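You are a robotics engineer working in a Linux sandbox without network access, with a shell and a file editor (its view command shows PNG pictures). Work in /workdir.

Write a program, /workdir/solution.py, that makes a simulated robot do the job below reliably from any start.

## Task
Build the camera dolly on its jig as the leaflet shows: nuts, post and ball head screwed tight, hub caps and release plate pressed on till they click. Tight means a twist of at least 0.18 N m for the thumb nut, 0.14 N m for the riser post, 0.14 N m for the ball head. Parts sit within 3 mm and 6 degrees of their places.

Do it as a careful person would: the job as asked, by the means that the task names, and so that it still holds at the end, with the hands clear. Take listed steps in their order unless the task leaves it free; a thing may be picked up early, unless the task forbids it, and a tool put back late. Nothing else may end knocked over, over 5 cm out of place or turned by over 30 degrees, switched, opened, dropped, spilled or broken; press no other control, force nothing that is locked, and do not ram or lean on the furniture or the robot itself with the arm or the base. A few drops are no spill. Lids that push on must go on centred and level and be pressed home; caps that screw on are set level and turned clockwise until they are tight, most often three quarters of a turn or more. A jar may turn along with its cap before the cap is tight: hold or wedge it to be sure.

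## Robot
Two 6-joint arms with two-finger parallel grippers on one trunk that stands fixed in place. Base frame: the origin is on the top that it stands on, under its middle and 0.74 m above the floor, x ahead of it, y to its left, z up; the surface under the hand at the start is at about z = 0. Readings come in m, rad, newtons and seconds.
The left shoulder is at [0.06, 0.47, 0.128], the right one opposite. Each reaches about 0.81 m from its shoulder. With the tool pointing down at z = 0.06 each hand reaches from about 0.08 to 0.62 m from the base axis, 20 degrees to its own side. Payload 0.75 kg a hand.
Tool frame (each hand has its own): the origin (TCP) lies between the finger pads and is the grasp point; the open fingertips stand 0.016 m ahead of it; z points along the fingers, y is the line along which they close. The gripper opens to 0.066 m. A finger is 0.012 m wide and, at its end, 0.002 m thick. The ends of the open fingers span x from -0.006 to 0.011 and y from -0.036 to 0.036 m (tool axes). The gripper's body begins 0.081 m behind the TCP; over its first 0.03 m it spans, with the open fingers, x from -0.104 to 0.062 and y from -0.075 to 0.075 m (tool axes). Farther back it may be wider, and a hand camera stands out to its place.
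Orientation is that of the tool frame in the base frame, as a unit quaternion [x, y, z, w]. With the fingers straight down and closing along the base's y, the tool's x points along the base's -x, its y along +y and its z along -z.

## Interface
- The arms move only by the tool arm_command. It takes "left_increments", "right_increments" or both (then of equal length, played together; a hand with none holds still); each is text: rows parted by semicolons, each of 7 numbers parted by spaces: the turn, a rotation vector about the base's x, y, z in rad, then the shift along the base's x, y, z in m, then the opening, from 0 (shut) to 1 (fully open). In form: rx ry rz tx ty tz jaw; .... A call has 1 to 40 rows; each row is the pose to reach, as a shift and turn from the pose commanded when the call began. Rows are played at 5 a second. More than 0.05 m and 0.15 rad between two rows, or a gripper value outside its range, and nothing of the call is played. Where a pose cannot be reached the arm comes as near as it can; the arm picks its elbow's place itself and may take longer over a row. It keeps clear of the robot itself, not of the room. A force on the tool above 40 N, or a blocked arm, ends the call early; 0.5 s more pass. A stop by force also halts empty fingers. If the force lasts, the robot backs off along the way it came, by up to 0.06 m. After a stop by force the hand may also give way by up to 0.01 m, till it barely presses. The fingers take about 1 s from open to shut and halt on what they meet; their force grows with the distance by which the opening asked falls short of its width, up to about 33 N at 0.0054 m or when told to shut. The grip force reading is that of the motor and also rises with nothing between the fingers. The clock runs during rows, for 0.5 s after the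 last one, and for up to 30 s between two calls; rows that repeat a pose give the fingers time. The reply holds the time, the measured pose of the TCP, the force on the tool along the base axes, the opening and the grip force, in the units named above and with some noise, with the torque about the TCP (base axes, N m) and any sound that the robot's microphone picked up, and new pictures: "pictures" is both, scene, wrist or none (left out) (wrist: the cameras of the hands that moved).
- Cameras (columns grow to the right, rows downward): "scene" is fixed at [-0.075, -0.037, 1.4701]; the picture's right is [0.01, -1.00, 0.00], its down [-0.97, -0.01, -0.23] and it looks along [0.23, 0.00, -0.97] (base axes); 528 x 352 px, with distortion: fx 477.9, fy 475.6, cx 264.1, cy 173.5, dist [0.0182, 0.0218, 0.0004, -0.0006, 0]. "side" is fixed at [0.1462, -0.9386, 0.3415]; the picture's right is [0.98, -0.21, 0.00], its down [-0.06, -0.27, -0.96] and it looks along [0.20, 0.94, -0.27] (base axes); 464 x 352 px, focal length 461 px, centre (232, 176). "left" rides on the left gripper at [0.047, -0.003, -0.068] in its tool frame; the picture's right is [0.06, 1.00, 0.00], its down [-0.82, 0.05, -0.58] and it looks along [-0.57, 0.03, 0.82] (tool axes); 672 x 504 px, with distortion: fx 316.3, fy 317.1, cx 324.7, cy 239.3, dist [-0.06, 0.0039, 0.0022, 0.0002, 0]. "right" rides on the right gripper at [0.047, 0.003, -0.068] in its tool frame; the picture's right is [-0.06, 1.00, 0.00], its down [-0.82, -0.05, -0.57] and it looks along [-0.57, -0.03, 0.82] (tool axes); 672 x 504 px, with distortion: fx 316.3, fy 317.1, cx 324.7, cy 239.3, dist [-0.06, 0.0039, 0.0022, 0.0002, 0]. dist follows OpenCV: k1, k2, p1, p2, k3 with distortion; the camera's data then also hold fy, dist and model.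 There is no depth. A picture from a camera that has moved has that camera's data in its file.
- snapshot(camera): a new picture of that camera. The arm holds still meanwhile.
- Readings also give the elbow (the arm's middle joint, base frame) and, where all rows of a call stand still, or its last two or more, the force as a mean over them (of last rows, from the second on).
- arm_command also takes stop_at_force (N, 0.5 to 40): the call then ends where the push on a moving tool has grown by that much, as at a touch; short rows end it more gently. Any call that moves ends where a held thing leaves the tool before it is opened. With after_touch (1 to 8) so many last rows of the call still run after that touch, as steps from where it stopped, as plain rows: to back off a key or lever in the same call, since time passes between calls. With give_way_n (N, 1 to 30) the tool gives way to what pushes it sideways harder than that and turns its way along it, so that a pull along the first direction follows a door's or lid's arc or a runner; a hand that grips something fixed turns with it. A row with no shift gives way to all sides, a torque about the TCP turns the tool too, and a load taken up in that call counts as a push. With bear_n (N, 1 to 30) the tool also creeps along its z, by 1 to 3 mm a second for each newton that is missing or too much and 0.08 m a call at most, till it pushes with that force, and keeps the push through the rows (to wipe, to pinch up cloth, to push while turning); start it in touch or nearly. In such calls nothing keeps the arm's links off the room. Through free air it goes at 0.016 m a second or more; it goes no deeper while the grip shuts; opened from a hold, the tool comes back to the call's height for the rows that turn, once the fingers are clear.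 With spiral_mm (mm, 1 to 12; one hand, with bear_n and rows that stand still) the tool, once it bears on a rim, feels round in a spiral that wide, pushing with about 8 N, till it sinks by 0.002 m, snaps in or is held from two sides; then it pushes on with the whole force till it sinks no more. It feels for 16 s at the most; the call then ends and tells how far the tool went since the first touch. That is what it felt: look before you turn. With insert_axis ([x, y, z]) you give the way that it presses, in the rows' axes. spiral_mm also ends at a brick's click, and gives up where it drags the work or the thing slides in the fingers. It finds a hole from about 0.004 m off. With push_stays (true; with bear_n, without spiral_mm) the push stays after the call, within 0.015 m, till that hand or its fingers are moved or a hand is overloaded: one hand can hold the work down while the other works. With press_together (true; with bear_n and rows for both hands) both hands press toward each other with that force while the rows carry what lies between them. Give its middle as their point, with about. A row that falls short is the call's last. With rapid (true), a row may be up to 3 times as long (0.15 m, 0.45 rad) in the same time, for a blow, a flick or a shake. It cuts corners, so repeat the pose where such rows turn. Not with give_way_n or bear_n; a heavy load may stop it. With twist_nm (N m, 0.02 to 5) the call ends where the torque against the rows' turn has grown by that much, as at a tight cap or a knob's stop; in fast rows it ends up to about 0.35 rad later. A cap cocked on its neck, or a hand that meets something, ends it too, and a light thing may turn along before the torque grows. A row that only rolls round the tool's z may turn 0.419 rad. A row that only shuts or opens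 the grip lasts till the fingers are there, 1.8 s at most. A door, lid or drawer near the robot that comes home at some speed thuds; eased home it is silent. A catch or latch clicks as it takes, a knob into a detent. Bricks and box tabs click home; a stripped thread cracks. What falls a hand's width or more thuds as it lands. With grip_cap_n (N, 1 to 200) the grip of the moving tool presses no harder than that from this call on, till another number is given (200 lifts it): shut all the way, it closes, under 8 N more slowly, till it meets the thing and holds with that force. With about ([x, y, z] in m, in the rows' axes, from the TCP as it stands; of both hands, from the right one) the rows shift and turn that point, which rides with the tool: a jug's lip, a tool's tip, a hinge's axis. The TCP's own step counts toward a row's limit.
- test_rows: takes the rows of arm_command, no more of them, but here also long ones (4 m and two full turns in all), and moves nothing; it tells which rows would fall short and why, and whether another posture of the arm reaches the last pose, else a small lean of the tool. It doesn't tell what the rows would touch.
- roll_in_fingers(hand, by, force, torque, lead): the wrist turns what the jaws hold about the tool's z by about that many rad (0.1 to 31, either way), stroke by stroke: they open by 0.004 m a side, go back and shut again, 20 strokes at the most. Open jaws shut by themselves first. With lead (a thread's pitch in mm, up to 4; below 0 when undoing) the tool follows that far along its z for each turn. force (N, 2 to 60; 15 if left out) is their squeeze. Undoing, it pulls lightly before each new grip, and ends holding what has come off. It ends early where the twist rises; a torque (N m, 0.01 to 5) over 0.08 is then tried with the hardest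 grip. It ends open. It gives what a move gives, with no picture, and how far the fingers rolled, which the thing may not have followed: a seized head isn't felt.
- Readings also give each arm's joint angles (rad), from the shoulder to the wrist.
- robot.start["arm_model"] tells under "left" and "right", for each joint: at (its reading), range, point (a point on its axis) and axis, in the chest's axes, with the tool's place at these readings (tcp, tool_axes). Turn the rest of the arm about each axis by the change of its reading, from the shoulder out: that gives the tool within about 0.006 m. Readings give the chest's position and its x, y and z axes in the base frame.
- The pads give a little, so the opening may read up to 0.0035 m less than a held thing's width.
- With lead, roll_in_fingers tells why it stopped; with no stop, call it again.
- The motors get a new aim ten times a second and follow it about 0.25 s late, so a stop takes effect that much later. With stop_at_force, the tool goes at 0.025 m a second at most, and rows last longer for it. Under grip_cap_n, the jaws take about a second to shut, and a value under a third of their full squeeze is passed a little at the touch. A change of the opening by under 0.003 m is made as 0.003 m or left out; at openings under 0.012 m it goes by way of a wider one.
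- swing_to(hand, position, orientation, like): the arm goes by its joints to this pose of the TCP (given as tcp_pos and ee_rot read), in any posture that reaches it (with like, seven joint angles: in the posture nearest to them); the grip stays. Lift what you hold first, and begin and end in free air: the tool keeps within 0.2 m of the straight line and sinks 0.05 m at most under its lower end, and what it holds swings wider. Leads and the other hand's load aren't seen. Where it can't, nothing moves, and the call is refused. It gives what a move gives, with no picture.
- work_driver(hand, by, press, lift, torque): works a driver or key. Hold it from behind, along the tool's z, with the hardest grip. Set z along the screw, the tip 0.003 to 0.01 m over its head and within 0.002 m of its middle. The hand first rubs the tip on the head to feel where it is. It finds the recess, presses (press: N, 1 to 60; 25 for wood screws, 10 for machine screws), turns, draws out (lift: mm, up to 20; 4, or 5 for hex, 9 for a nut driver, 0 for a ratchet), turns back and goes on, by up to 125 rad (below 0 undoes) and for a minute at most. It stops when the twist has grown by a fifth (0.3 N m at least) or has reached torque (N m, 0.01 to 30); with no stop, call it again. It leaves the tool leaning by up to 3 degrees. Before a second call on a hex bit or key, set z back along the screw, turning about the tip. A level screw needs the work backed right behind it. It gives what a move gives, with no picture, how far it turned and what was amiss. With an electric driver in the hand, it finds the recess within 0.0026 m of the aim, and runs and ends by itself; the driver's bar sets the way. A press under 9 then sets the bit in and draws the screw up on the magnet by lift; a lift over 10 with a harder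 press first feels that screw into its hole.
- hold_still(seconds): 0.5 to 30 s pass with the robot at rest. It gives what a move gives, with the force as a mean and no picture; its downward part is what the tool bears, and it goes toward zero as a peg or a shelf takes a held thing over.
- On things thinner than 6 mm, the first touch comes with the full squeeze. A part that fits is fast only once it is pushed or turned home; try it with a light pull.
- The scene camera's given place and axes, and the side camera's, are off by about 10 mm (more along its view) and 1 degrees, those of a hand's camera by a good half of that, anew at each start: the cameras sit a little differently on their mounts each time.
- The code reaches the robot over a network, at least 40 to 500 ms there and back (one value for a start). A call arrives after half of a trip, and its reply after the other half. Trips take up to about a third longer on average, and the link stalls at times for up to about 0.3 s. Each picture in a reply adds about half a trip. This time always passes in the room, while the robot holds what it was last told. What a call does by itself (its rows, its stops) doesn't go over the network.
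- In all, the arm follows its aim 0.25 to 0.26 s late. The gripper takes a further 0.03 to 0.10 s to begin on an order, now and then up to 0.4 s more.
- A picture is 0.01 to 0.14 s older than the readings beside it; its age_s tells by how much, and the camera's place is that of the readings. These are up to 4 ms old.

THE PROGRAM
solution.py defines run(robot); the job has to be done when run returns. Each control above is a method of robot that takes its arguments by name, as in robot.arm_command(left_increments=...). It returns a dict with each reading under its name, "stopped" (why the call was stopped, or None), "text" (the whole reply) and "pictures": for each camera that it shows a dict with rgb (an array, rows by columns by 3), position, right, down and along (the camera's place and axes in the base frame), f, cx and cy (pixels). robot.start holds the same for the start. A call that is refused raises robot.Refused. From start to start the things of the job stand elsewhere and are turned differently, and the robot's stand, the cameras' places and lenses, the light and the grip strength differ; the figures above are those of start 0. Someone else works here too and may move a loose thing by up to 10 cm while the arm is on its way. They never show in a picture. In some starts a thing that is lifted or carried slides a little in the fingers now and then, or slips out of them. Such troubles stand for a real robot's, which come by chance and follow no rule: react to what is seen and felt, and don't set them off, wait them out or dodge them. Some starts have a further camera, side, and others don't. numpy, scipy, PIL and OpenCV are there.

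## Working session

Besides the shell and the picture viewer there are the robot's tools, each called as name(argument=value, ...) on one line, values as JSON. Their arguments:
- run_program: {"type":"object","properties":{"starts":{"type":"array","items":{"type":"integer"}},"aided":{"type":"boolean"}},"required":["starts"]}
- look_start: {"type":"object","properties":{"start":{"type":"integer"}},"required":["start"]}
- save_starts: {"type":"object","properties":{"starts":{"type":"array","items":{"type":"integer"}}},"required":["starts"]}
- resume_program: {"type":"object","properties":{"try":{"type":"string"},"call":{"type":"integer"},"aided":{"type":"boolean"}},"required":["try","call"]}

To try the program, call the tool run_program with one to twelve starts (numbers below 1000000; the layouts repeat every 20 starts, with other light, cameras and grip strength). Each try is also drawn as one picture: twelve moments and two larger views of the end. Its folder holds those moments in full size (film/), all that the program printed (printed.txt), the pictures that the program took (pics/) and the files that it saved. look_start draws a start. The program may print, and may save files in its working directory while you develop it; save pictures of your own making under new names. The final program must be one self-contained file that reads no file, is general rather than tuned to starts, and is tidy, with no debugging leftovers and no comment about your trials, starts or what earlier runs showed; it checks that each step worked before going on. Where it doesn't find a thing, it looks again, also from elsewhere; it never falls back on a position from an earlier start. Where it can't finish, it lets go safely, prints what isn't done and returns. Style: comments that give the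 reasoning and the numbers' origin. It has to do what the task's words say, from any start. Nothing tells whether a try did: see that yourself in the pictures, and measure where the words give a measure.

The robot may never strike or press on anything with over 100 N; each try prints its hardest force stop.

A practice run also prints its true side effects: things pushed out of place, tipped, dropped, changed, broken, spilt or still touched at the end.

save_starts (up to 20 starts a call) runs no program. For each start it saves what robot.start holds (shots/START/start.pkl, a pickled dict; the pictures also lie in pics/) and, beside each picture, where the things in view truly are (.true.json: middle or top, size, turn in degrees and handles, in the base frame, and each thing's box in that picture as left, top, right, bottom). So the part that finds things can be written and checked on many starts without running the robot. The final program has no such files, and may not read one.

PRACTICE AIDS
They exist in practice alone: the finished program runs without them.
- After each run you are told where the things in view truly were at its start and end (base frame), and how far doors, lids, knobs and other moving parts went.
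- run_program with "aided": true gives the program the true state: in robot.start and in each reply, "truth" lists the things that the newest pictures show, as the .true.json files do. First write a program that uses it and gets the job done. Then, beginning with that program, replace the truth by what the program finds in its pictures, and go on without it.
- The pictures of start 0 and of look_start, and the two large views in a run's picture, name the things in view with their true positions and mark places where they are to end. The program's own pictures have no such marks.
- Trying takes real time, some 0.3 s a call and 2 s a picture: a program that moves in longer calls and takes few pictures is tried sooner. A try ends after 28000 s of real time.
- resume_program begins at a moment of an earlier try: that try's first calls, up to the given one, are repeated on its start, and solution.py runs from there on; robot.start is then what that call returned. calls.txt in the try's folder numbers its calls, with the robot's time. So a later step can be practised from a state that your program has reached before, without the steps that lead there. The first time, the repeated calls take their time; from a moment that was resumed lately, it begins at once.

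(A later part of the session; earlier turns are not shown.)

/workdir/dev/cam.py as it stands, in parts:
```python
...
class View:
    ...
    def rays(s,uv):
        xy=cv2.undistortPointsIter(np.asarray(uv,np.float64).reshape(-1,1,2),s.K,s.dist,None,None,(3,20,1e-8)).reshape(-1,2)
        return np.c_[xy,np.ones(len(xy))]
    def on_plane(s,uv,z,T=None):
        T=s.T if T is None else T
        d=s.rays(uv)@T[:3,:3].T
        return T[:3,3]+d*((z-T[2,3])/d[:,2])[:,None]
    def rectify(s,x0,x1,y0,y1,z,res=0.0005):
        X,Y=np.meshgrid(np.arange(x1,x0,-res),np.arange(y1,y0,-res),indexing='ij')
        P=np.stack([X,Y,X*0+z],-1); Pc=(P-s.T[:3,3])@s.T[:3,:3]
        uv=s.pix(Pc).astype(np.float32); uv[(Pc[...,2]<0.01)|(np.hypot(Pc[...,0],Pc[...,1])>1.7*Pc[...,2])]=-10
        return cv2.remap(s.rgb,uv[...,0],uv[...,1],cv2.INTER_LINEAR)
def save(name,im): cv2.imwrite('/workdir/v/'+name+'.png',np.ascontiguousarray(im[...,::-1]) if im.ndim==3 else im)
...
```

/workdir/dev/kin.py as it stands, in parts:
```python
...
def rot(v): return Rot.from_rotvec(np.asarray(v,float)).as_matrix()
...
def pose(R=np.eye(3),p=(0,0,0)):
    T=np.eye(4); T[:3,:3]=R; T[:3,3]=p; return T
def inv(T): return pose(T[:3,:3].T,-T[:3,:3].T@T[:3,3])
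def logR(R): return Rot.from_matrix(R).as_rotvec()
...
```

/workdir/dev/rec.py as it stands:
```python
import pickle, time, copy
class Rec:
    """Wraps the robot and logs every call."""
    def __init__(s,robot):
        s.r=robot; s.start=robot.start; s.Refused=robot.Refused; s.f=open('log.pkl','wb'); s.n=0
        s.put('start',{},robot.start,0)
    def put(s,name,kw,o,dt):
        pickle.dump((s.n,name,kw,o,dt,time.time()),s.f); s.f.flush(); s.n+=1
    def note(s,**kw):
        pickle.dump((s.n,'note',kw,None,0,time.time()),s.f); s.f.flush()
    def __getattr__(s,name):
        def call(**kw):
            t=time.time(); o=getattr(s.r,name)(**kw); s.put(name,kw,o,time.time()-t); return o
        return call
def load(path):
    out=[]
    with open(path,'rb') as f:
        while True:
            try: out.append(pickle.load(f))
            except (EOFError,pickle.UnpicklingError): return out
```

View /workdir/v/a.png

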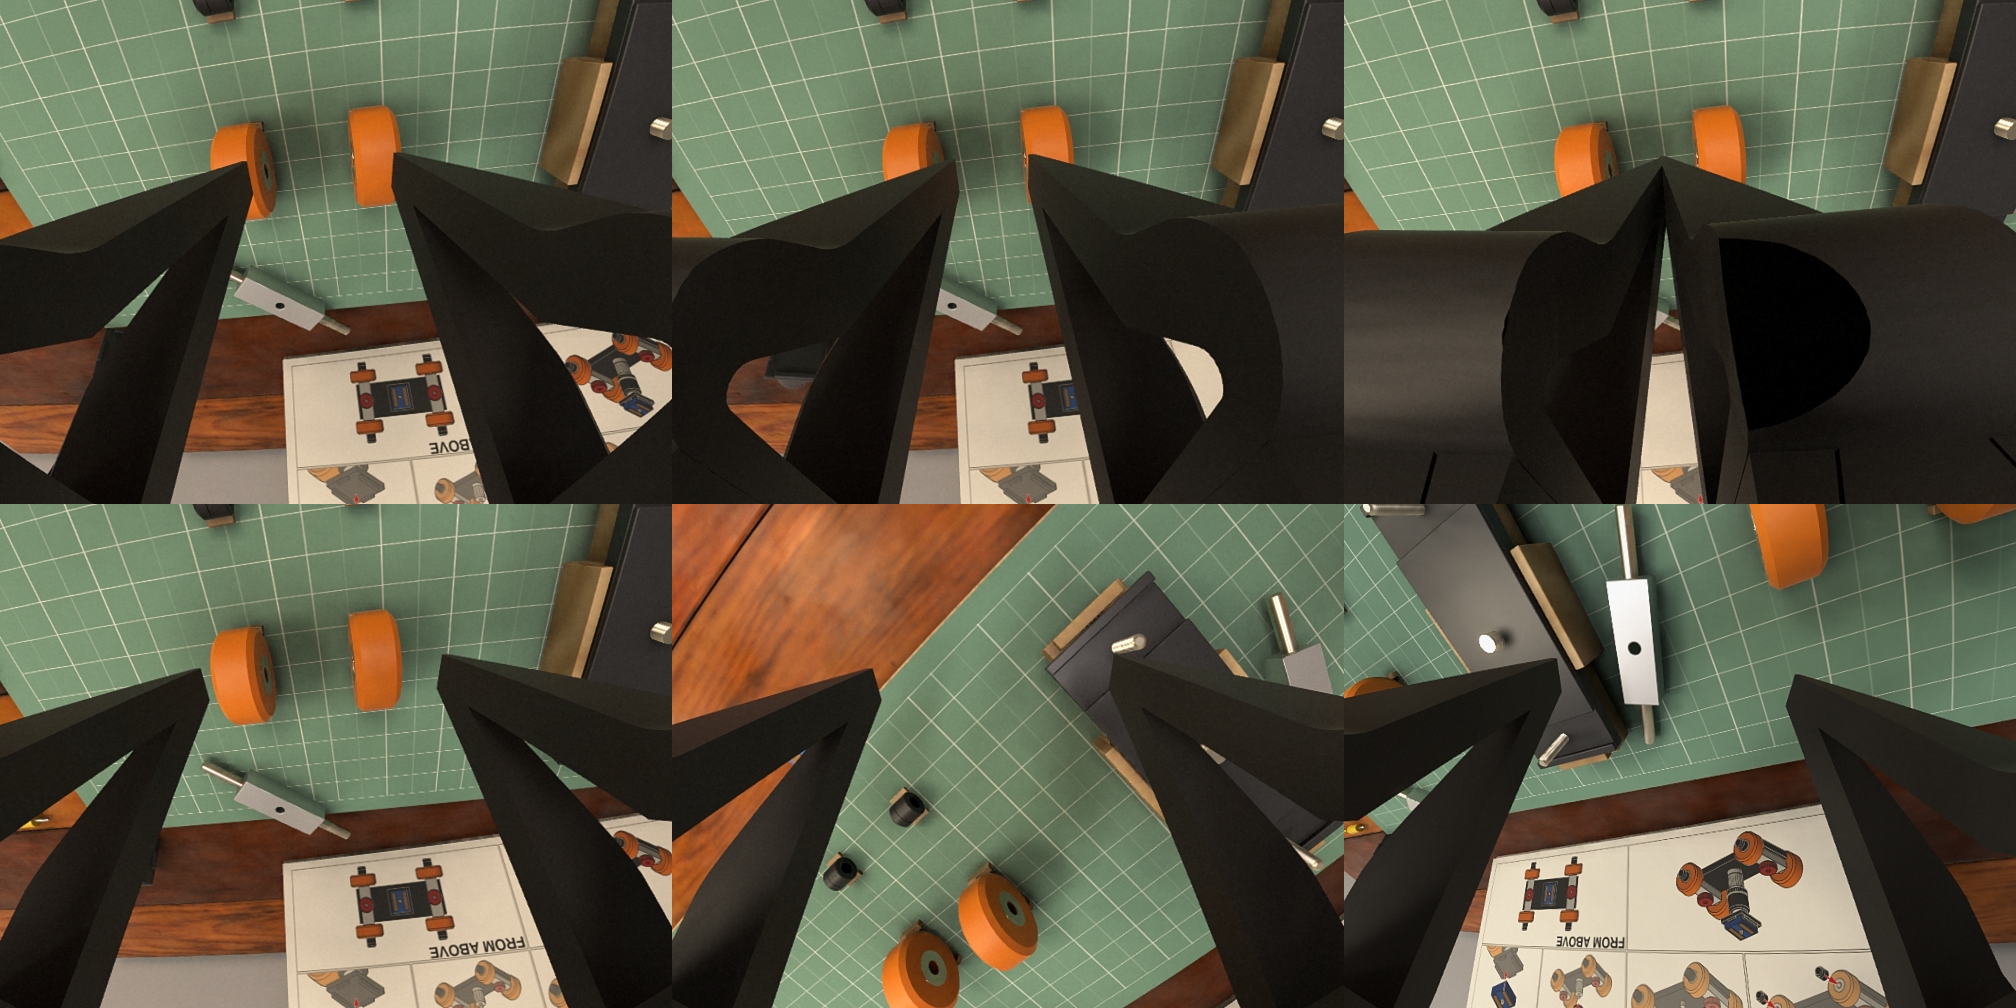

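View /workdir/v/b.png

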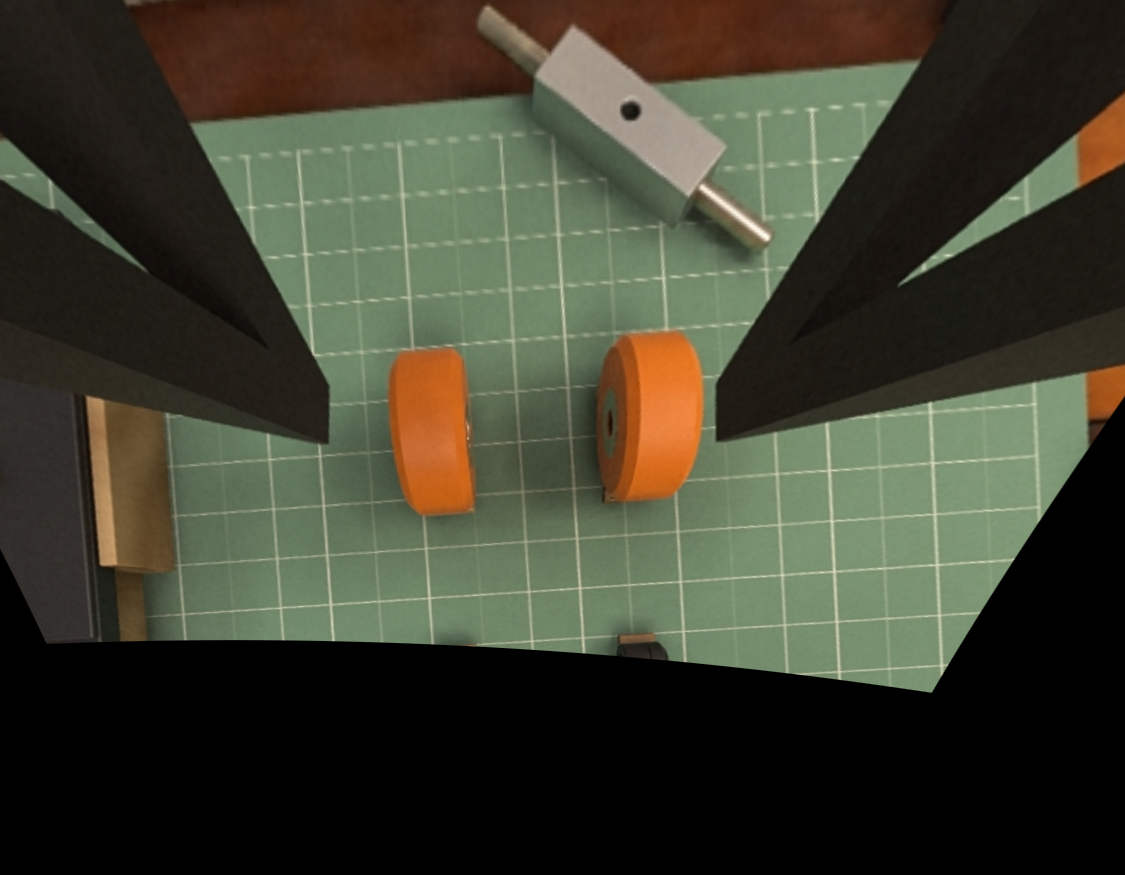

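```bash
cd /workdir/dev && cat > grid.py <<'E'
import numpy as np, cv2
from cam import *
PITCH=0.02; MAT_Z=0.011
def greenish(rgb):
    f=rgb.astype(np.float32)+2
    return (f[...,1]>1.07*f[...,0])&(f[...,1]>1.07*f[...,2])&(f[...,1]>35)
def ridges(v):
    rgb=v.rgb
    back=cv2.morphologyEx(cv2.GaussianBlur(rgb,(0,0),0.7),cv2.MORPH_OPEN,np.ones((7,7),np.uint8))
    ok=cv2.erode(greenish(back).astype(np.uint8),np.ones((7,7),np.uint8))>0
    g=np.log(cv2.GaussianBlur(rgb.astype(np.float32).mean(2),(0,0),1.2)+8)
    gx=cv2.Sobel(g,-1,1,0,ksize=3)/8; gy=cv2.Sobel(g,-1,0,1,ksize=3)/8
    xx=cv2.Sobel(g,-1,2,0,ksize=3)/4; yy=cv2.Sobel(g,-1,0,2,ksize=3)/4; xy=cv2.Sobel(g,-1,1,1,ksize=3)/4
    # direction from a smoothed tensor
    a=cv2.GaussianBlur(xx*xx-yy*yy,(0,0),2.0); b=cv2.GaussianBlur(2*xy*(xx+yy),(0,0),2.0); c=cv2.GaussianBlur(xx*xx+yy*yy+2*xy*xy,(0,0),2.0)
    lam=(xx+yy)/2-np.sqrt(((xx-yy)/2)**2+xy*xy)
    ok&=(lam<-0.008)&(np.hypot(a,b)>0.75*c); ok[:3]=ok[-3:]=False; ok[:,:3]=ok[:,-3:]=False
    r,cc=np.nonzero(ok); th=0.5*np.arctan2(b[r,cc],a[r,cc]); n=np.c_[np.cos(th),np.sin(th)]
    t=-(gx[r,cc]*n[:,0]+gy[r,cc]*n[:,1])/lam[r,cc]
    k=(np.abs(t*n[:,0])<=0.6)&(np.abs(t*n[:,1])<=0.6)
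    uv=(np.c_[cc,r]+t[:,None]*n)[k]; n=n[k]
    return uv,n,-lam[r,cc][k]
def fit_grid(v,T,pitch=(PITCH,PITCH)):
    """Pose of the camera over a grid whose lines lie at whole pitches."""
    uv,n,s=ridges(v)
    if len(uv)<150: return None
    st=max(1,len(uv)//2500); uv,n,s=uv[::st],n[::st],s[::st]
    d=v.rays(uv); d2=v.rays(uv+np.c_[-n[:,1],n[:,0]])
    N=np.cross(d,d2); N/=np.linalg.norm(N,axis=1)[:,None]
    R=T[:3,:3].copy()
    for sc in (0.15,0.08,0.05,0.03,0.02,0.02):
        W=N@R.T; fam=(np.abs(W[:,1])<np.abs(W[:,0])).astype(int)   # 0: runs along x
        e=np.eye(3)[fam]; r=(W*e).sum(1); J=np.cross(W,e); w=1/(1+(r/sc)**2)**2
        dr=np.linalg.solve(J.T@(J*w[:,None])+0.05*np.eye(3),-J.T@(w*r)); R=rot(dr)@R
    keep=(np.abs(r)<0.1)&((d@R.T)[:,2]<-0.25)
    d,fam,N,uv=d[keep],fam[keep],N[keep],uv[keep]
    if min((fam==0).sum(),(fam==1).sum())<40: return None
    ax=1-fam; pit=np.array(pitch)[ax]; i=np.arange(len(d))
    D=d@R.T; u=(D[:,:2]/-D[:,2:])
    mid=np.median(u,0); dist=np.linalg.norm(u-mid,axis=1); h0=T[2,3]-MAT_Z
    wn=np.exp(-(dist*h0/0.08)**2)
    hs=h0+np.arange(-0.03,0.03,0.0007); hs=hs[hs>0.02]
    Z=np.exp(2j*np.pi*hs[:,None]*(u[i,ax]/pit)[None])*wn
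    S=np.stack([Z[:,ax==k].sum(1) for k in (0,1)],1)
    b=np.argmax(np.abs(S).sum(1)); p=np.r_[-np.angle(S[b])/2/np.pi*pitch,hs[b]+MAT_Z]
    for it,sc in enumerate((4,3,2,1.5,1,0.7,0.5,0.5)):
        D=d@R.T; t=(MAT_Z-p[2])/D[:,2]; P=p+D*t[:,None]
        r=(P[i,ax]+pit/2)%pit-pit/2
        g=np.eye(3)[ax]-np.outer(D[i,ax]/D[:,2],[0,0,1])
        J=np.c_[g,np.cross(P-p,g)]
        px=v.K[0,0]/(t*np.linalg.norm((g@R)[:,:2],axis=1))
        r=r*px; J=J*px[:,None]; w=1/(1+(r/sc)**2)**2*(np.exp(-(dist*h0/(0.08+0.06*it))**2) if it<4 else 1)
        H=J.T@(J*w[:,None]); x=np.linalg.solve(H+np.diag([1,1,1,10,10,10]),-J.T@(w*r)); p=p+x[:3]; R=rot(x[3:])@R
    inl=np.abs(r)<1
    p[:2]+=np.round((T[:2,3]-p[:2])/pitch)*pitch
    return dict(T=pose(R,p),n=inl.sum(),frac=inl.mean(),rms=np.sqrt(np.mean(r[inl]**2)),sd=np.sqrt(np.diag(np.linalg.inv(H+1e-6*np.eye(6))))*0.5,uv=uv,r=r,P=P,ax=ax)
E
python3 - <<'E'
from rec import load; from grid import *; import time
np.set_printoptions(precision=1,suppress=True,linewidth=200)
for s in (0,5):
  L=load(f'../runs/004_start{s}/log.pkl')
  V=[(h,View(p)) for l in L if l[3] for h,p in l[3].get('pictures',{}).items() if h in('left','right')]
  for h,v in V[::1 if s==0 else 3]:
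    t=time.time(); f=fit_grid(v,v.T0)
    if f is None: print('none'); continue
    print(h[0],v.T0[:3,3]*1e3,(f['T'][:3,3]-v.T0[:3,3])*1e3,np.degrees(logR(f['T'][:3,:3]@v.T0[:3,:3].T)).round(2).tolist(),f['n'],'%.2f %.2f'%(f['frac'],f['rms']),'%.2f'%(f['sd'][:3].max()*1e3),'%.2fs'%(time.time()-t))
E
```

```text
r [235.3 -68.4 340.1] [ 1.  -2.1  0.7] [0.9, 1.37, -2.58] 3972 0.97 0.37 0.16 0.06s
l [272.  153.5 313.5] [-1.4 -9.7 -3.3] [1.93, -3.65, 1.28] 4038 0.96 0.37 0.16 0.03s
r [ 252.1 -145.9  202.7] [-0.4 -1.8 -0.3] [1.16, 0.76, -3.67] 2444 0.94 0.42 0.08 0.03s
r [ 255.6 -149.5  201.1] [ 0.3 -2.1 -0.2] [1.17, 0.76, -3.78] 2472 0.95 0.43 0.10 0.03s
r [ 253.8 -147.1  192.6] [ 0.3 -2.3 -0.6] [1.09, 0.76, -3.78] 2647 0.94 0.44 0.06 0.03s
r [ 252.5 -150.   207.1] [ 0.7 -2.2  0.4] [1.27, 1.03, -3.71] 2421 0.96 0.43 0.12 0.03s
r [ 251.  -152.2  202.2] [ 0.  -2.3 -0.6] [1.17, 0.85, -3.76] 2502 0.95 0.42 0.08 0.03s
r [ 254.  -148.   207.9] [ 0.9 -2.2  0.5] [1.33, 0.96, -3.72] 2409 0.97 0.43 0.12 0.03s
r [ 253.3 -148.3  206.4] [ 0.3 -2.  -0. ] [1.25, 0.98, -3.73] 2432 0.95 0.42 0.12 0.03s
r [ 254.  -149.2  205.4] [ 0.1 -2.  -0. ] [1.21, 0.8, -3.71] 2452 0.96 0.43 0.10 0.03s
r [ 252.2 -149.7  205.9] [-0.2 -2.2 -0.2] [1.13, 0.82, -3.72] 2505 0.95 0.41 0.09 0.03s
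r [ 253.2 -148.3  205.2] [ 0.5 -2.1  0.2] [1.3, 0.91, -3.71] 2458 0.96 0.43 0.11 0.03s
r [ 253.  -147.9  205.2] [ 0.3 -2.3  0. ] [1.2, 0.91, -3.71] 2425 0.96 0.43 0.11 0.03s
r [ 252.6 -148.7  205. ] [ 0.2 -2.1 -0. ] [1.23, 0.84, -3.68] 2438 0.95 0.43 0.09 0.03s
r [ 252.6 -148.7  204.8] [ 0.3 -2.1  0.1] [1.24, 0.86, -3.69] 2378 0.96 0.43 0.10 0.03s
r [ 252.6 -148.7  204.8] [ 0.4 -2.  -0.1] [1.22, 0.89, -3.69] 2413 0.97 0.43 0.12 0.03s
r [ 252.6 -148.6  204.7] [ 1.  -2.1 -0. ] [1.21, 1.06, -3.71] 2307 0.95 0.43 0.12 0.03s
r [ 252.7 -148.6  204.7] [ 0.1 -2.1 -0.1] [1.22, 0.82, -3.7] 2493 0.95 0.42 0.09 0.03s
r [ 334.2 -121.   194.2] [  3.  -10.    0.4] [1.23, 1.0, -3.48] 2715 0.90 0.37 0.05 0.03s
r [ 308.7 -171.6  188.1] [-6.1  3.2 -1.5] [0.47, 0.64, -3.61] 2940 0.87 0.34 0.05 0.03s
r [ 294.  -263.8  207.1] [ 3.3 -6.8  2.5] [1.51, 1.4, -3.89] 2640 0.93 0.41 0.09 0.03s
r [255.8 -66.8 207.6] [-2.5 -0.2 -2.7] [0.81, 0.62, -3.04] 3194 0.90 0.38 0.07 0.03s
r [215.1 -18.5 202.3] [ 1.4 -6.9 -0.9] [0.34, 1.82, -3.37] 2293 0.90 0.37 0.05 0.03s
r [181.3 -95.2 179.9] [-4.9  1.2 -4.6] [0.91, 0.26, -3.4] 2281 0.95 0.38 0.05 0.03s
r [ 261.2 -175.6  172.4] [-1.9  0.1 -1.6] [1.37, 0.39, -3.62] 2731 0.93 0.42 0.05 0.03s
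r [ 229.5 -134.7  155.7] [ 0.9 -7.9  0.5] [1.05, 0.84, -3.71] 2584 0.89 0.35 0.04 0.03s
r [ 183.7 -187.2  182.4] [ 1.5 -2.3 -0.9] [0.31, 1.49, -3.92] 3192 0.94 0.41 0.04 0.03s
l [186.7 133.5 189.1] [-4.5 -2.3 -4.8] [0.97, -3.0, -1.09] 2972 0.97 0.33 0.04 0.03s
l [152.9  18.4 163.9] [-0.9 -7.3  0.9] [-0.35, -4.28, -0.45] 4450 0.97 0.37 0.04 0.04s
l [316.9 169.3 196.6] [-2.4  8.6 -3.9] [2.54, -2.4, -0.31] 3780 0.89 0.39 0.07 0.03s
l [264.3  67.  208. ] [ 0.3 -6.5  0. ] [0.93, -3.96, -0.03] 2325 0.95 0.33 0.07 0.03s
l [214.2 155.3 165.9] [-0.5 -9.3 -3.1] [1.14, -3.1, -0.8] 2349 0.95 0.42 0.05 0.03s
l [191.4 160.8 163.8] [ 0.5  9.3 -2.1] [0.41, -3.78, -0.89] 3124 0.94 0.38 0.03 0.03s
l [208.2 257.8 226. ] [-0.6 -3.7 -6.2] [2.71, -3.08, -0.42] 2678 0.95 0.36 0.08 0.03s
l [288.6  11.2 212.7] [-2.8 -3.4 -2.5] [1.81, -4.13, 0.72] 3413 0.97 0.26 0.07 0.03s
l [173.8 204.1 200.4] [ 1.3 -5.9 -4.5] [1.46, -3.33, -0.4] 2467 0.97 0.39 0.08 0.03s
r [ 285.5 -252.8  315. ] [-4.  -8.5 -3.4] [-0.17, -0.95, -0.34] 3983 0.96 0.37 0.19 0.04s
r [ 254.6 -148.7  200.3] [-2.9 -8.1 -4.1] [-0.16, -1.01, -0.25] 2394 0.93 0.41 0.06 0.03s
r [ 251.5 -150.7  203.4] [-3.6 -8.3 -4.4] [-0.16, -0.97, -0.21] 2409 0.94 0.42 0.07 0.03s
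r [ 253.8 -149.4  206. ] [-3.1 -8.1 -4.3] [-0.17, -0.99, -0.2] 2374 0.94 0.41 0.07 0.03s
r [ 253.  -148.3  204.9] [-3.2 -7.8 -4.2] [-0.2, -0.99, -0.39] 2400 0.94 0.41 0.07 0.03s
r [ 252.5 -148.8  204.8] [-3.2 -8.  -4.3] [-0.12, -0.95, -0.24] 2276 0.90 0.43 0.08 0.03s
r [311.4 -47.8 171.9] [-6.7 -8.3 -2.4] [-0.17, -0.43, 0.04] 3828 0.93 0.27 0.04 0.03s
r [ 257.6 -117.5  170.9] [-5.8 -9.2 -2.6] [-0.06, -0.58, -0.05] 2765 0.94 0.37 0.04 0.03s
r [227.1 -86.  162.5] [-3.2 -5.7 -5.7] [-0.42, -0.37, -0.06] 2578 0.87 0.37 0.03 0.03s
l [166.   25.6 166.8] [-7.7  0.7  6.2] [0.24, -0.57, 0.56] 4500 0.99 0.35 0.04 0.03s
l [209.2 145.  204.2] [-8.5  2.1  5. ] [0.43, -0.32, 0.42] 4354 0.96 0.34 0.06 0.03s
l [238.  117.5 168.9] [-2.6 -3.7  5.8] [-0.05, -1.14, 0.31] 2346 0.87 0.38 0.05 0.03s
```

```bash
cd /workdir/dev && cat > e1.py <<'E'
from rec import load; from grid import *; import time
from scipy.optimize import least_squares
np.set_printoptions(precision=2,suppress=True,linewidth=200,floatmode='fixed')
def grav(h,q):
    T,P,A=fk(h,q,True)
    ms=[(0.8,(P[1]+P[2])/2,2),(0.7,(P[2]+P[3])/2,4),(0.8,T[:3,3]-T[:3,2]*0.11-T[:3,0]*0.01,6)]
    return np.array([sum(A[j]@np.cross(c-P[j],[0,0,-9.81*m]) for m,c,n in ms if j<n) for j in range(6)])
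def camT(h):
    s=1 if h=='left' else -1
    R=np.array([[0.0595*s,-0.8167,-0.574],[0.9982,0.0487*s,0.0345*s],[0,-0.575,0.818]]); u,_,vt=np.linalg.svd(R)
    return pose(u@vt,[0.047,-0.003*s,-0.0684])
if __name__=='__main__':
 for s in (0,2,5):
  L=load(f'../runs/004_start{s}/log.pkl')
  for h in ('right','left'):
    D=[]
    for l in L:
        if l[3] and h in l[3].get('pictures',{}):
            v=View(l[3]['pictures'][h]); f=fit_grid(v,v.T0)
            if f: q=ik(h,v.T0@inv(camT(h))); D.append((q,f['T'],grav(h,q),v))
    if h=='right': D=D[:2]+D[12:13]+D[17:]
    sig=np.r_[[.02]*6,[.005]*6,[.005]*3,[.01]*3,.02,.02]
    def pred(x,q,g):
        T=fk(h,q+x[:6]+x[6:12]*g)@camT(h)@pose(rot(x[15:18]),x[12:15]); T[:2,3]+=x[18:20]; return T
    def res(x,wp=1):
        r=[]
        for q,T,g,v in D:
            P=pred(x,q,g); d=T[:3,3]-P[:3,3]; d[:2]=(d[:2]+.01)%.02-.01
            r+=[*(d/.0005*[wp,wp,1]),*(logR(T[:3,:3]@P[:3,:3].T)/.002)]
        return np.r_[r,x/sig]
    x=least_squares(res,np.zeros(20),args=(0,)).x
    best=min((least_squares(res,np.r_[x[:18],a,b],loss='soft_l1') for a in (0,.01) for b in (0,.01)),key=lambda r:r.cost); x=best.x
    r=res(x)[:-20].reshape(-1,6)
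    print(s,h,'off',np.degrees(x[:6]),'comp',x[6:12]*1e3,'cam',x[12:15]*1e3,np.degrees(x[15:18]),x[18:]*1e3)
    print('  rms mm',r[:,:3].std(0)*.5,'deg',np.degrees(r[:,3:].std(0)*.002))
    if s==0:
        for (q,T,g,v) in D:
            P=pred(x,q,g); T=T.copy(); T[:2,3]+=np.round((P[:2,3]-T[:2,3])/.02)*.02; v.T=T
        R=np.array([v.rectify(0.14,0.49,-0.42,0.45,0.011,0.0005) for q,T,g,v in D]).astype(float)
        M=np.array([(r.sum(2)>0)&greenish(cv2.medianBlur(r.astype(np.uint8),7)) for r in R])[...,None]
        save('m_'+h,((R*M).sum(0)/(M.sum(0)+1e-6)).astype(np.uint8))
E
python3 e1.py; cd ../v; python3 -c "
import cv2,numpy as np
cv2.imwrite('a.png',np.vstack([cv2.imread('m_left.png'),cv2.imread('m_right.png')]))"
```

```text
0 right off [-0.73 -0.05  0.11  1.82 -0.42  2.18] comp [-0.00 -0.31 -0.38  2.08 -1.24  0.42] cam [2.30 5.37 5.63] [-0.08 -0.37  0.06] [11.14 -5.90]
  rms mm [1.02 0.60 0.61] deg [0.15 0.22 0.09]
0 left off [ 1.00 -0.28  0.49 -3.98 -0.49  1.56] comp [-0.00  0.08 -0.85  2.55 -0.44 -0.36] cam [-1.20  4.46  4.58] [ 0.01 -0.07 -0.37] [12.22 10.81]
  rms mm [0.58 0.53 0.49] deg [0.08 0.12 0.12]
2 right off [ 1.09  0.19 -0.03 -3.68  3.71  0.99] comp [ 0.00 -0.42  1.06  3.16  1.87  0.21] cam [-0.39  0.30 -2.13] [ 0.49 -0.24  0.08] [-3.90  6.03]
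  rms mm [0.99 0.66 0.90] deg [0.10 0.12 0.06]
2 left off [-0.08  0.11 -0.49 -0.13 -0.04 -0.25] comp [ 0.00 -0.88  1.06  0.68  0.03 -0.08] cam [-1.94 -1.15  4.56] [-0.27  0.09  0.17] [1.36 7.38]
  rms mm [0.59 0.55 0.38] deg [0.08 0.13 0.14]
5 right off [ 0.14 -0.65 -0.37 -0.62 -0.12  0.32] comp [ 0.00  1.02  3.13 -0.50  1.33  0.24] cam [-5.08  0.32  5.50] [-0.12  0.01  0.15] [14.28 -1.93]
  rms mm [0.97 0.81 0.41] deg [0.13 0.27 0.08]
5 left off [ 0.24 -0.35  0.08 -0.42 -0.11  0.50] comp [0.00 0.13 0.27 2.88 1.85 0.18] cam [5.01 4.43 0.11] [-0.22  0.67  0.12] [-6.58 -4.28]
  rms mm [0.28 0.50 0.46] deg [0.12 0.04 0.07]/workdir/dev/cam.py:25: RuntimeWarning: overflow encountered in cast
  uv=s.pix(Pc).astype(np.float32); uv[(Pc[...,2]<0.01)|(np.hypot(Pc[...,0],Pc[...,1])>1.7*Pc[...,2])]=-10
```

View /workdir/v/a.png

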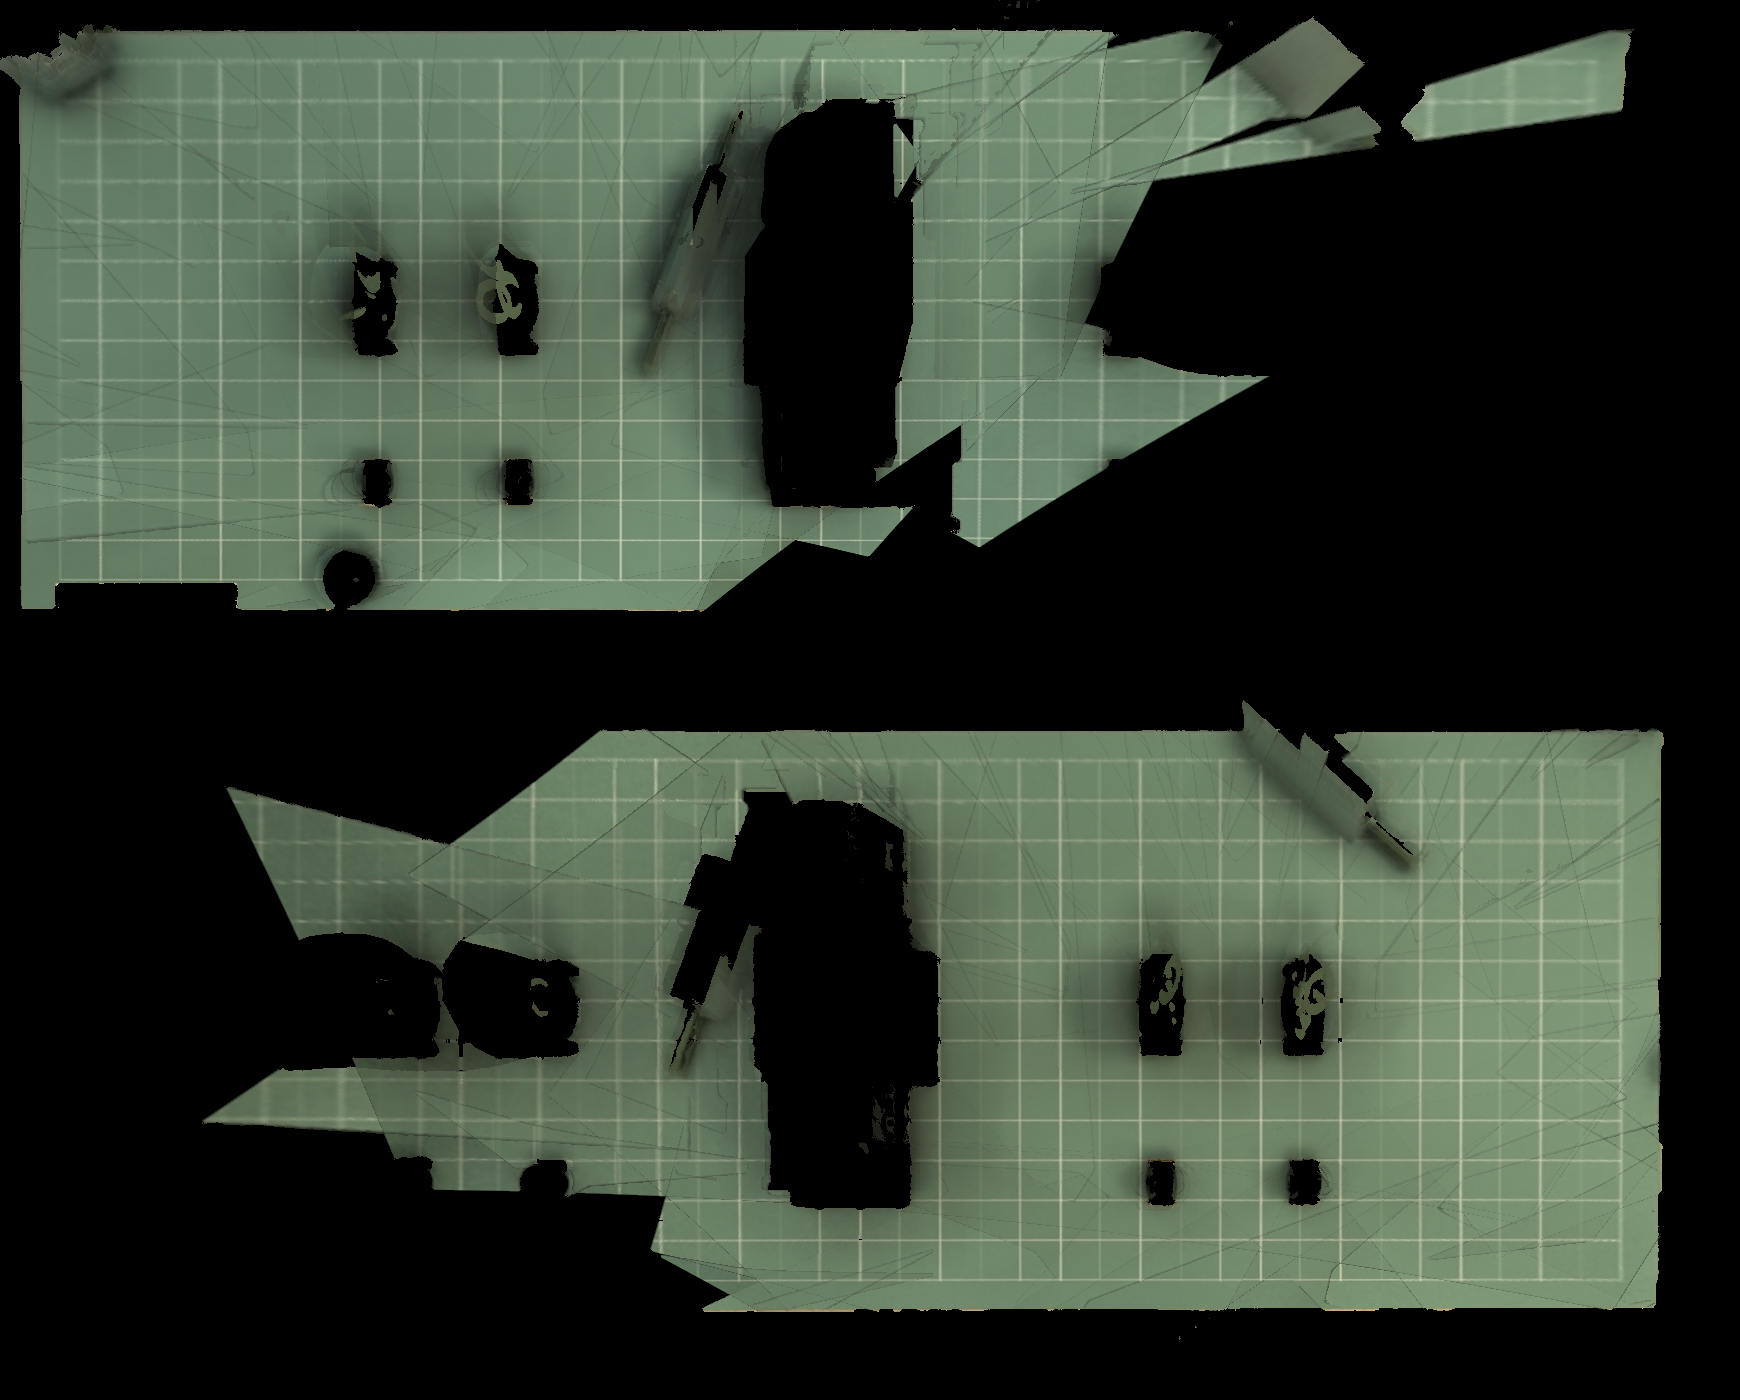

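```bash
cd /workdir/dev && cat > e2.py <<'E'
from e1 import *
import pickle
DECK={0:(.315,.025),2:(.365,-.025),5:(.315,-.075)}
def outline_score(v,T):
    sm=cv2.medianBlur(v.rgb,7)[::6,::6]; g=greenish(sm); f=sm.astype(float); wood=(f[...,0]>1.5*f[...,1])&(f[...,0]>30)&(f[...,0]<170)
    r,c=np.mgrid[:g.shape[0],:g.shape[1]]; P=v.on_plane(np.c_[c.ravel(),r.ravel()]*6,MAT_Z,T)
    S=np.zeros((11,11))
    for i in range(11):
        for j in range(11):
            ins=(np.abs(P[:,0]+(i-5)*.02)<.145)&(np.abs(P[:,1]+(j-5)*.02)<.4)
            S[i,j]=(g.ravel()&~ins).sum()+(wood.ravel()&ins).sum()*.5
    return S
ALL=[]
for s in (0,2,5):
  L=load(f'../runs/004_start{s}/log.pkl')
  for h in ('right','left'):
    D=[]
    for l in L:
        if l[3] and h in l[3].get('pictures',{}):
            v=View(l[3]['pictures'][h]); f=fit_grid(v,v.T0)
            if f: q=ik(h,v.T0@inv(camT(h))); D.append((q,f['T'],grav(h,q),v))
    sig=np.r_[[.02]*6,[.005]*6,[.005]*3,[.01]*3,.02,.02]
    def pred(x,q,g):
        T=fk(h,q+x[:6]+x[6:12]*g)@camT(h)@pose(rot(x[15:18]),x[12:15]); T[:2,3]+=x[18:20]; return T
    def res(x,wp=1):
        r=[]
        for q,T,g,v in D:
            P=pred(x,q,g); d=T[:3,3]-P[:3,3]; d[:2]=(d[:2]+.01)%.02-.01
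            r+=[*(d/.0005*[wp,wp,1]),*(logR(T[:3,:3]@P[:3,:3].T)/.002)]
        return np.r_[r,x/sig]
    x=least_squares(res,np.zeros(20),args=(0,)).x
    x=min((least_squares(res,np.r_[x[:18],a,b],loss='soft_l1') for a in (0,.01) for b in (0,.01)),key=lambda r:r.cost).x
    S=0; off=np.round((np.array(DECK[s])-.01)/.02)*.02+.01
    for (q,T,g,v) in D:
        P=pred(x,q,g); T=T.copy(); T[:2,3]+=np.round((P[:2,3]-T[:2,3])/.02)*.02-off; v.T=T; S=S+outline_score(v,T)
    i,j=np.unravel_index(S.argmin(),S.shape); print(s,h,i-5,j-5,S[i-1:i+2,j]-S.min(),S[i,j-1:j+2]-S.min())
    for q,T,g,v in D:
        v.T[:2,3]+=np.array([i-5,j-5])*.02; ALL.append((s,h,q,v))
pickle.dump(ALL,open('all1.pkl','wb'))
E
python3 e2.py
cat > e3.py <<'E'
from e1 import *
import pickle
ALL=pickle.load(open('all1.pkl','rb'))
X=[(np.arange(14)-6.5)*.02,(np.arange(40)-19.5)*.02]
obs=[]
for s,h,q,v in ALL:
    uv,n,st=ridges(v); P=v.on_plane(uv,MAT_Z); t=v.on_plane(uv+np.c_[-n[:,1],n[:,0]],MAT_Z)-P
    ax=(np.abs(t[:,1])>np.abs(t[:,0])).astype(int)^1
    obs.append((v,v.rays(uv),ax,st))
for it in range(12):
    nl=54; H=np.zeros((nl,nl)); b=np.zeros(nl); cnt=np.zeros(nl); stg=np.zeros(nl); back=[]; rr=[]
    for v,d,ax,st in obs:
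        R=v.T[:3,:3]; p=v.T[:3,3]; i=np.arange(len(d)); D=d@R.T; t=(MAT_Z-p[2])/D[:,2]; P=p+D*t[:,None]
        allx=np.r_[X[0],X[1]]
        k=np.where(ax==0,np.abs(P[:,0,None]-X[0]).argmin(1),14+np.abs(P[:,1,None]-X[1]).argmin(1))
        r=P[i,ax]-allx[k]; g=np.eye(3)[ax]-np.outer(D[i,ax]/D[:,2],[0,0,1]); J=np.c_[g,np.cross(P-p,g)]
        px=v.K[0,0]/(t*np.linalg.norm((g@R)[:,:2],axis=1)); w=px**2/(1+(r*px/(1.5 if it<4 else .7))**2)**2*(t>0)
        A=J.T@(J*w[:,None]); a=-J.T@(w*r); E=-np.eye(nl)[k]; B=J.T@(E*w[:,None]); Ai=np.linalg.inv(A)
        H+=E.T@(E*w[:,None])-B.T@Ai@B; b+=-E.T@(w*r)-B.T@Ai@a; back.append((Ai,a,B)); ok=np.abs(r*px)<1; cnt+=np.bincount(k[ok],minlength=nl); stg+=np.bincount(k[ok],st[ok],minlength=nl); rr+=list((r*px)[ok])
    nom=np.r_[(np.arange(14)-6.5)*.02,(np.arange(40)-19.5)*.02]
    dl=np.linalg.solve(H+1e6*np.eye(nl),b+1e6*(nom-allx)); X=[X[0]+dl[:14],X[1]+dl[14:]]
    for (v,*_),(Ai,a,B) in zip(obs,back):
        x=Ai@(a-B@dl); v.T=pose(rot(x[3:])@v.T[:3,:3],v.T[:3,3]+x[:3])
print(np.std(rr)); print(X[0]*1e3); print(X[1]*1e3); print(cnt.astype(int)); print(stg/cnt*100)
for k in (0,1):
    c=np.polyfit(np.arange(len(X[k])),X[k],1,w=np.sqrt(cnt[:14] if k==0 else cnt[14:])); print(c*1e3,(X[k]-np.polyval(c,np.arange(len(X[k]))))*1e3)
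pickle.dump((ALL,X),open('all2.pkl','wb'))
for s in (0,2,5):
    R=np.array([v.rectify(-.16,.16,-.42,.42,0.011,0.0005) for s_,h,q,v in ALL if s_==s][10:]).astype(float)
    M=np.array([(r.sum(2)>0)&greenish(cv2.medianBlur(r.astype(np.uint8),7)) for r in R])[...,None]
    save(f'm{s}',((R*M).sum(0)/(M.sum(0)+1e-6)).astype(np.uint8))
save('a',np.vstack([cv2.imread(f'../v/m{s}.png')[...,::-1] for s in (0,2)]))
E
python3 e3.py 2>&1 | grep -v -i warn
```

```text
0 right -1 0 [3489.00    0.00 4053.50] [458.50   0.00 172.50]
0 left -1 -1 [1850.50    0.00 1994.50] [196.00   0.00 153.00]
2 right 1 0 [4385.50    0.00 3254.50] [480.50   0.00 567.50]
2 left 0 -1 [3500.50    0.00 2618.50] [394.50   0.00 188.00]
5 right 0 1 [3369.50    0.00 4286.00] [ 81.00   0.00 122.00]
5 left 0 0 [2757.50    0.00 1764.00] [285.00   0.00 163.50]
  uv=s.pix(Pc).astype(np.float32); uv[(Pc[...,2]<0.01)|(np.hypot(Pc[...,0],Pc[...,1])>1.7*Pc[...,2])]=-10
0.14695661462089638
[-128.34 -108.60  -88.87  -69.10  -49.37  -29.64   -9.89    9.87   29.66   49.37   69.11   88.85  108.60  128.35]
[-389.13 -368.58 -349.08 -328.83 -308.58 -289.12 -268.87 -249.45 -229.16 -208.90 -189.43 -169.20 -149.76 -129.46 -109.23  -89.77  -69.54  -50.15  -29.84   -9.61    9.94   30.13   49.69   69.90
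   89.40  109.57  129.74  149.31  169.57  189.02  209.25  228.77  248.97  269.22  288.67  308.91  328.39  348.64  368.92  389.69]
[12598 23909 20929 27252 40746 37558 25098 19469 14709 17749 16252 13205 11537 11654    20  5729  2014  9942  7456 12538 11041  6647 11152  6874 17846 14912  6411 13640 14698 20891 15792  8258 10153
  1531  2088  1444  5963  7638  7102 11581  3998  4655  5210  6348  3807  1946  4920  3098  4588  3797  1294  2940  1768     3]
[6.01 6.40 5.82 5.91 6.51 5.46 5.66 5.29 4.61 5.10 4.50 4.31 4.31 3.59 1.57 3.98 1.23 6.07 2.41 7.06 5.45 1.32 7.25 2.87 8.16 6.15 1.61 7.54 3.09 8.08 6.19 1.69 7.42 3.49 7.34 4.63 7.51 5.54 8.58
 7.28 4.85 7.70 3.72 9.00 6.58 1.80 8.29 3.10 8.17 5.96 1.45 6.97 2.44 0.92]
[  19.75 -128.35] [ 0.01  0.01 -0.01  0.02 -0.00 -0.02 -0.01 -0.00  0.05  0.01 -0.00 -0.00  0.00 -0.00]
[  19.92 -388.53] [-0.60  0.03 -0.39 -0.07  0.25 -0.21  0.11 -0.39 -0.03  0.31 -0.14  0.17 -0.32  0.05  0.36 -0.11  0.20 -0.33  0.05  0.36 -0.02  0.25 -0.11  0.17 -0.25 -0.00  0.24 -0.11  0.22 -0.26  0.05 -0.36 -0.08
  0.24 -0.22  0.09 -0.36 -0.04  0.33  1.17]
```

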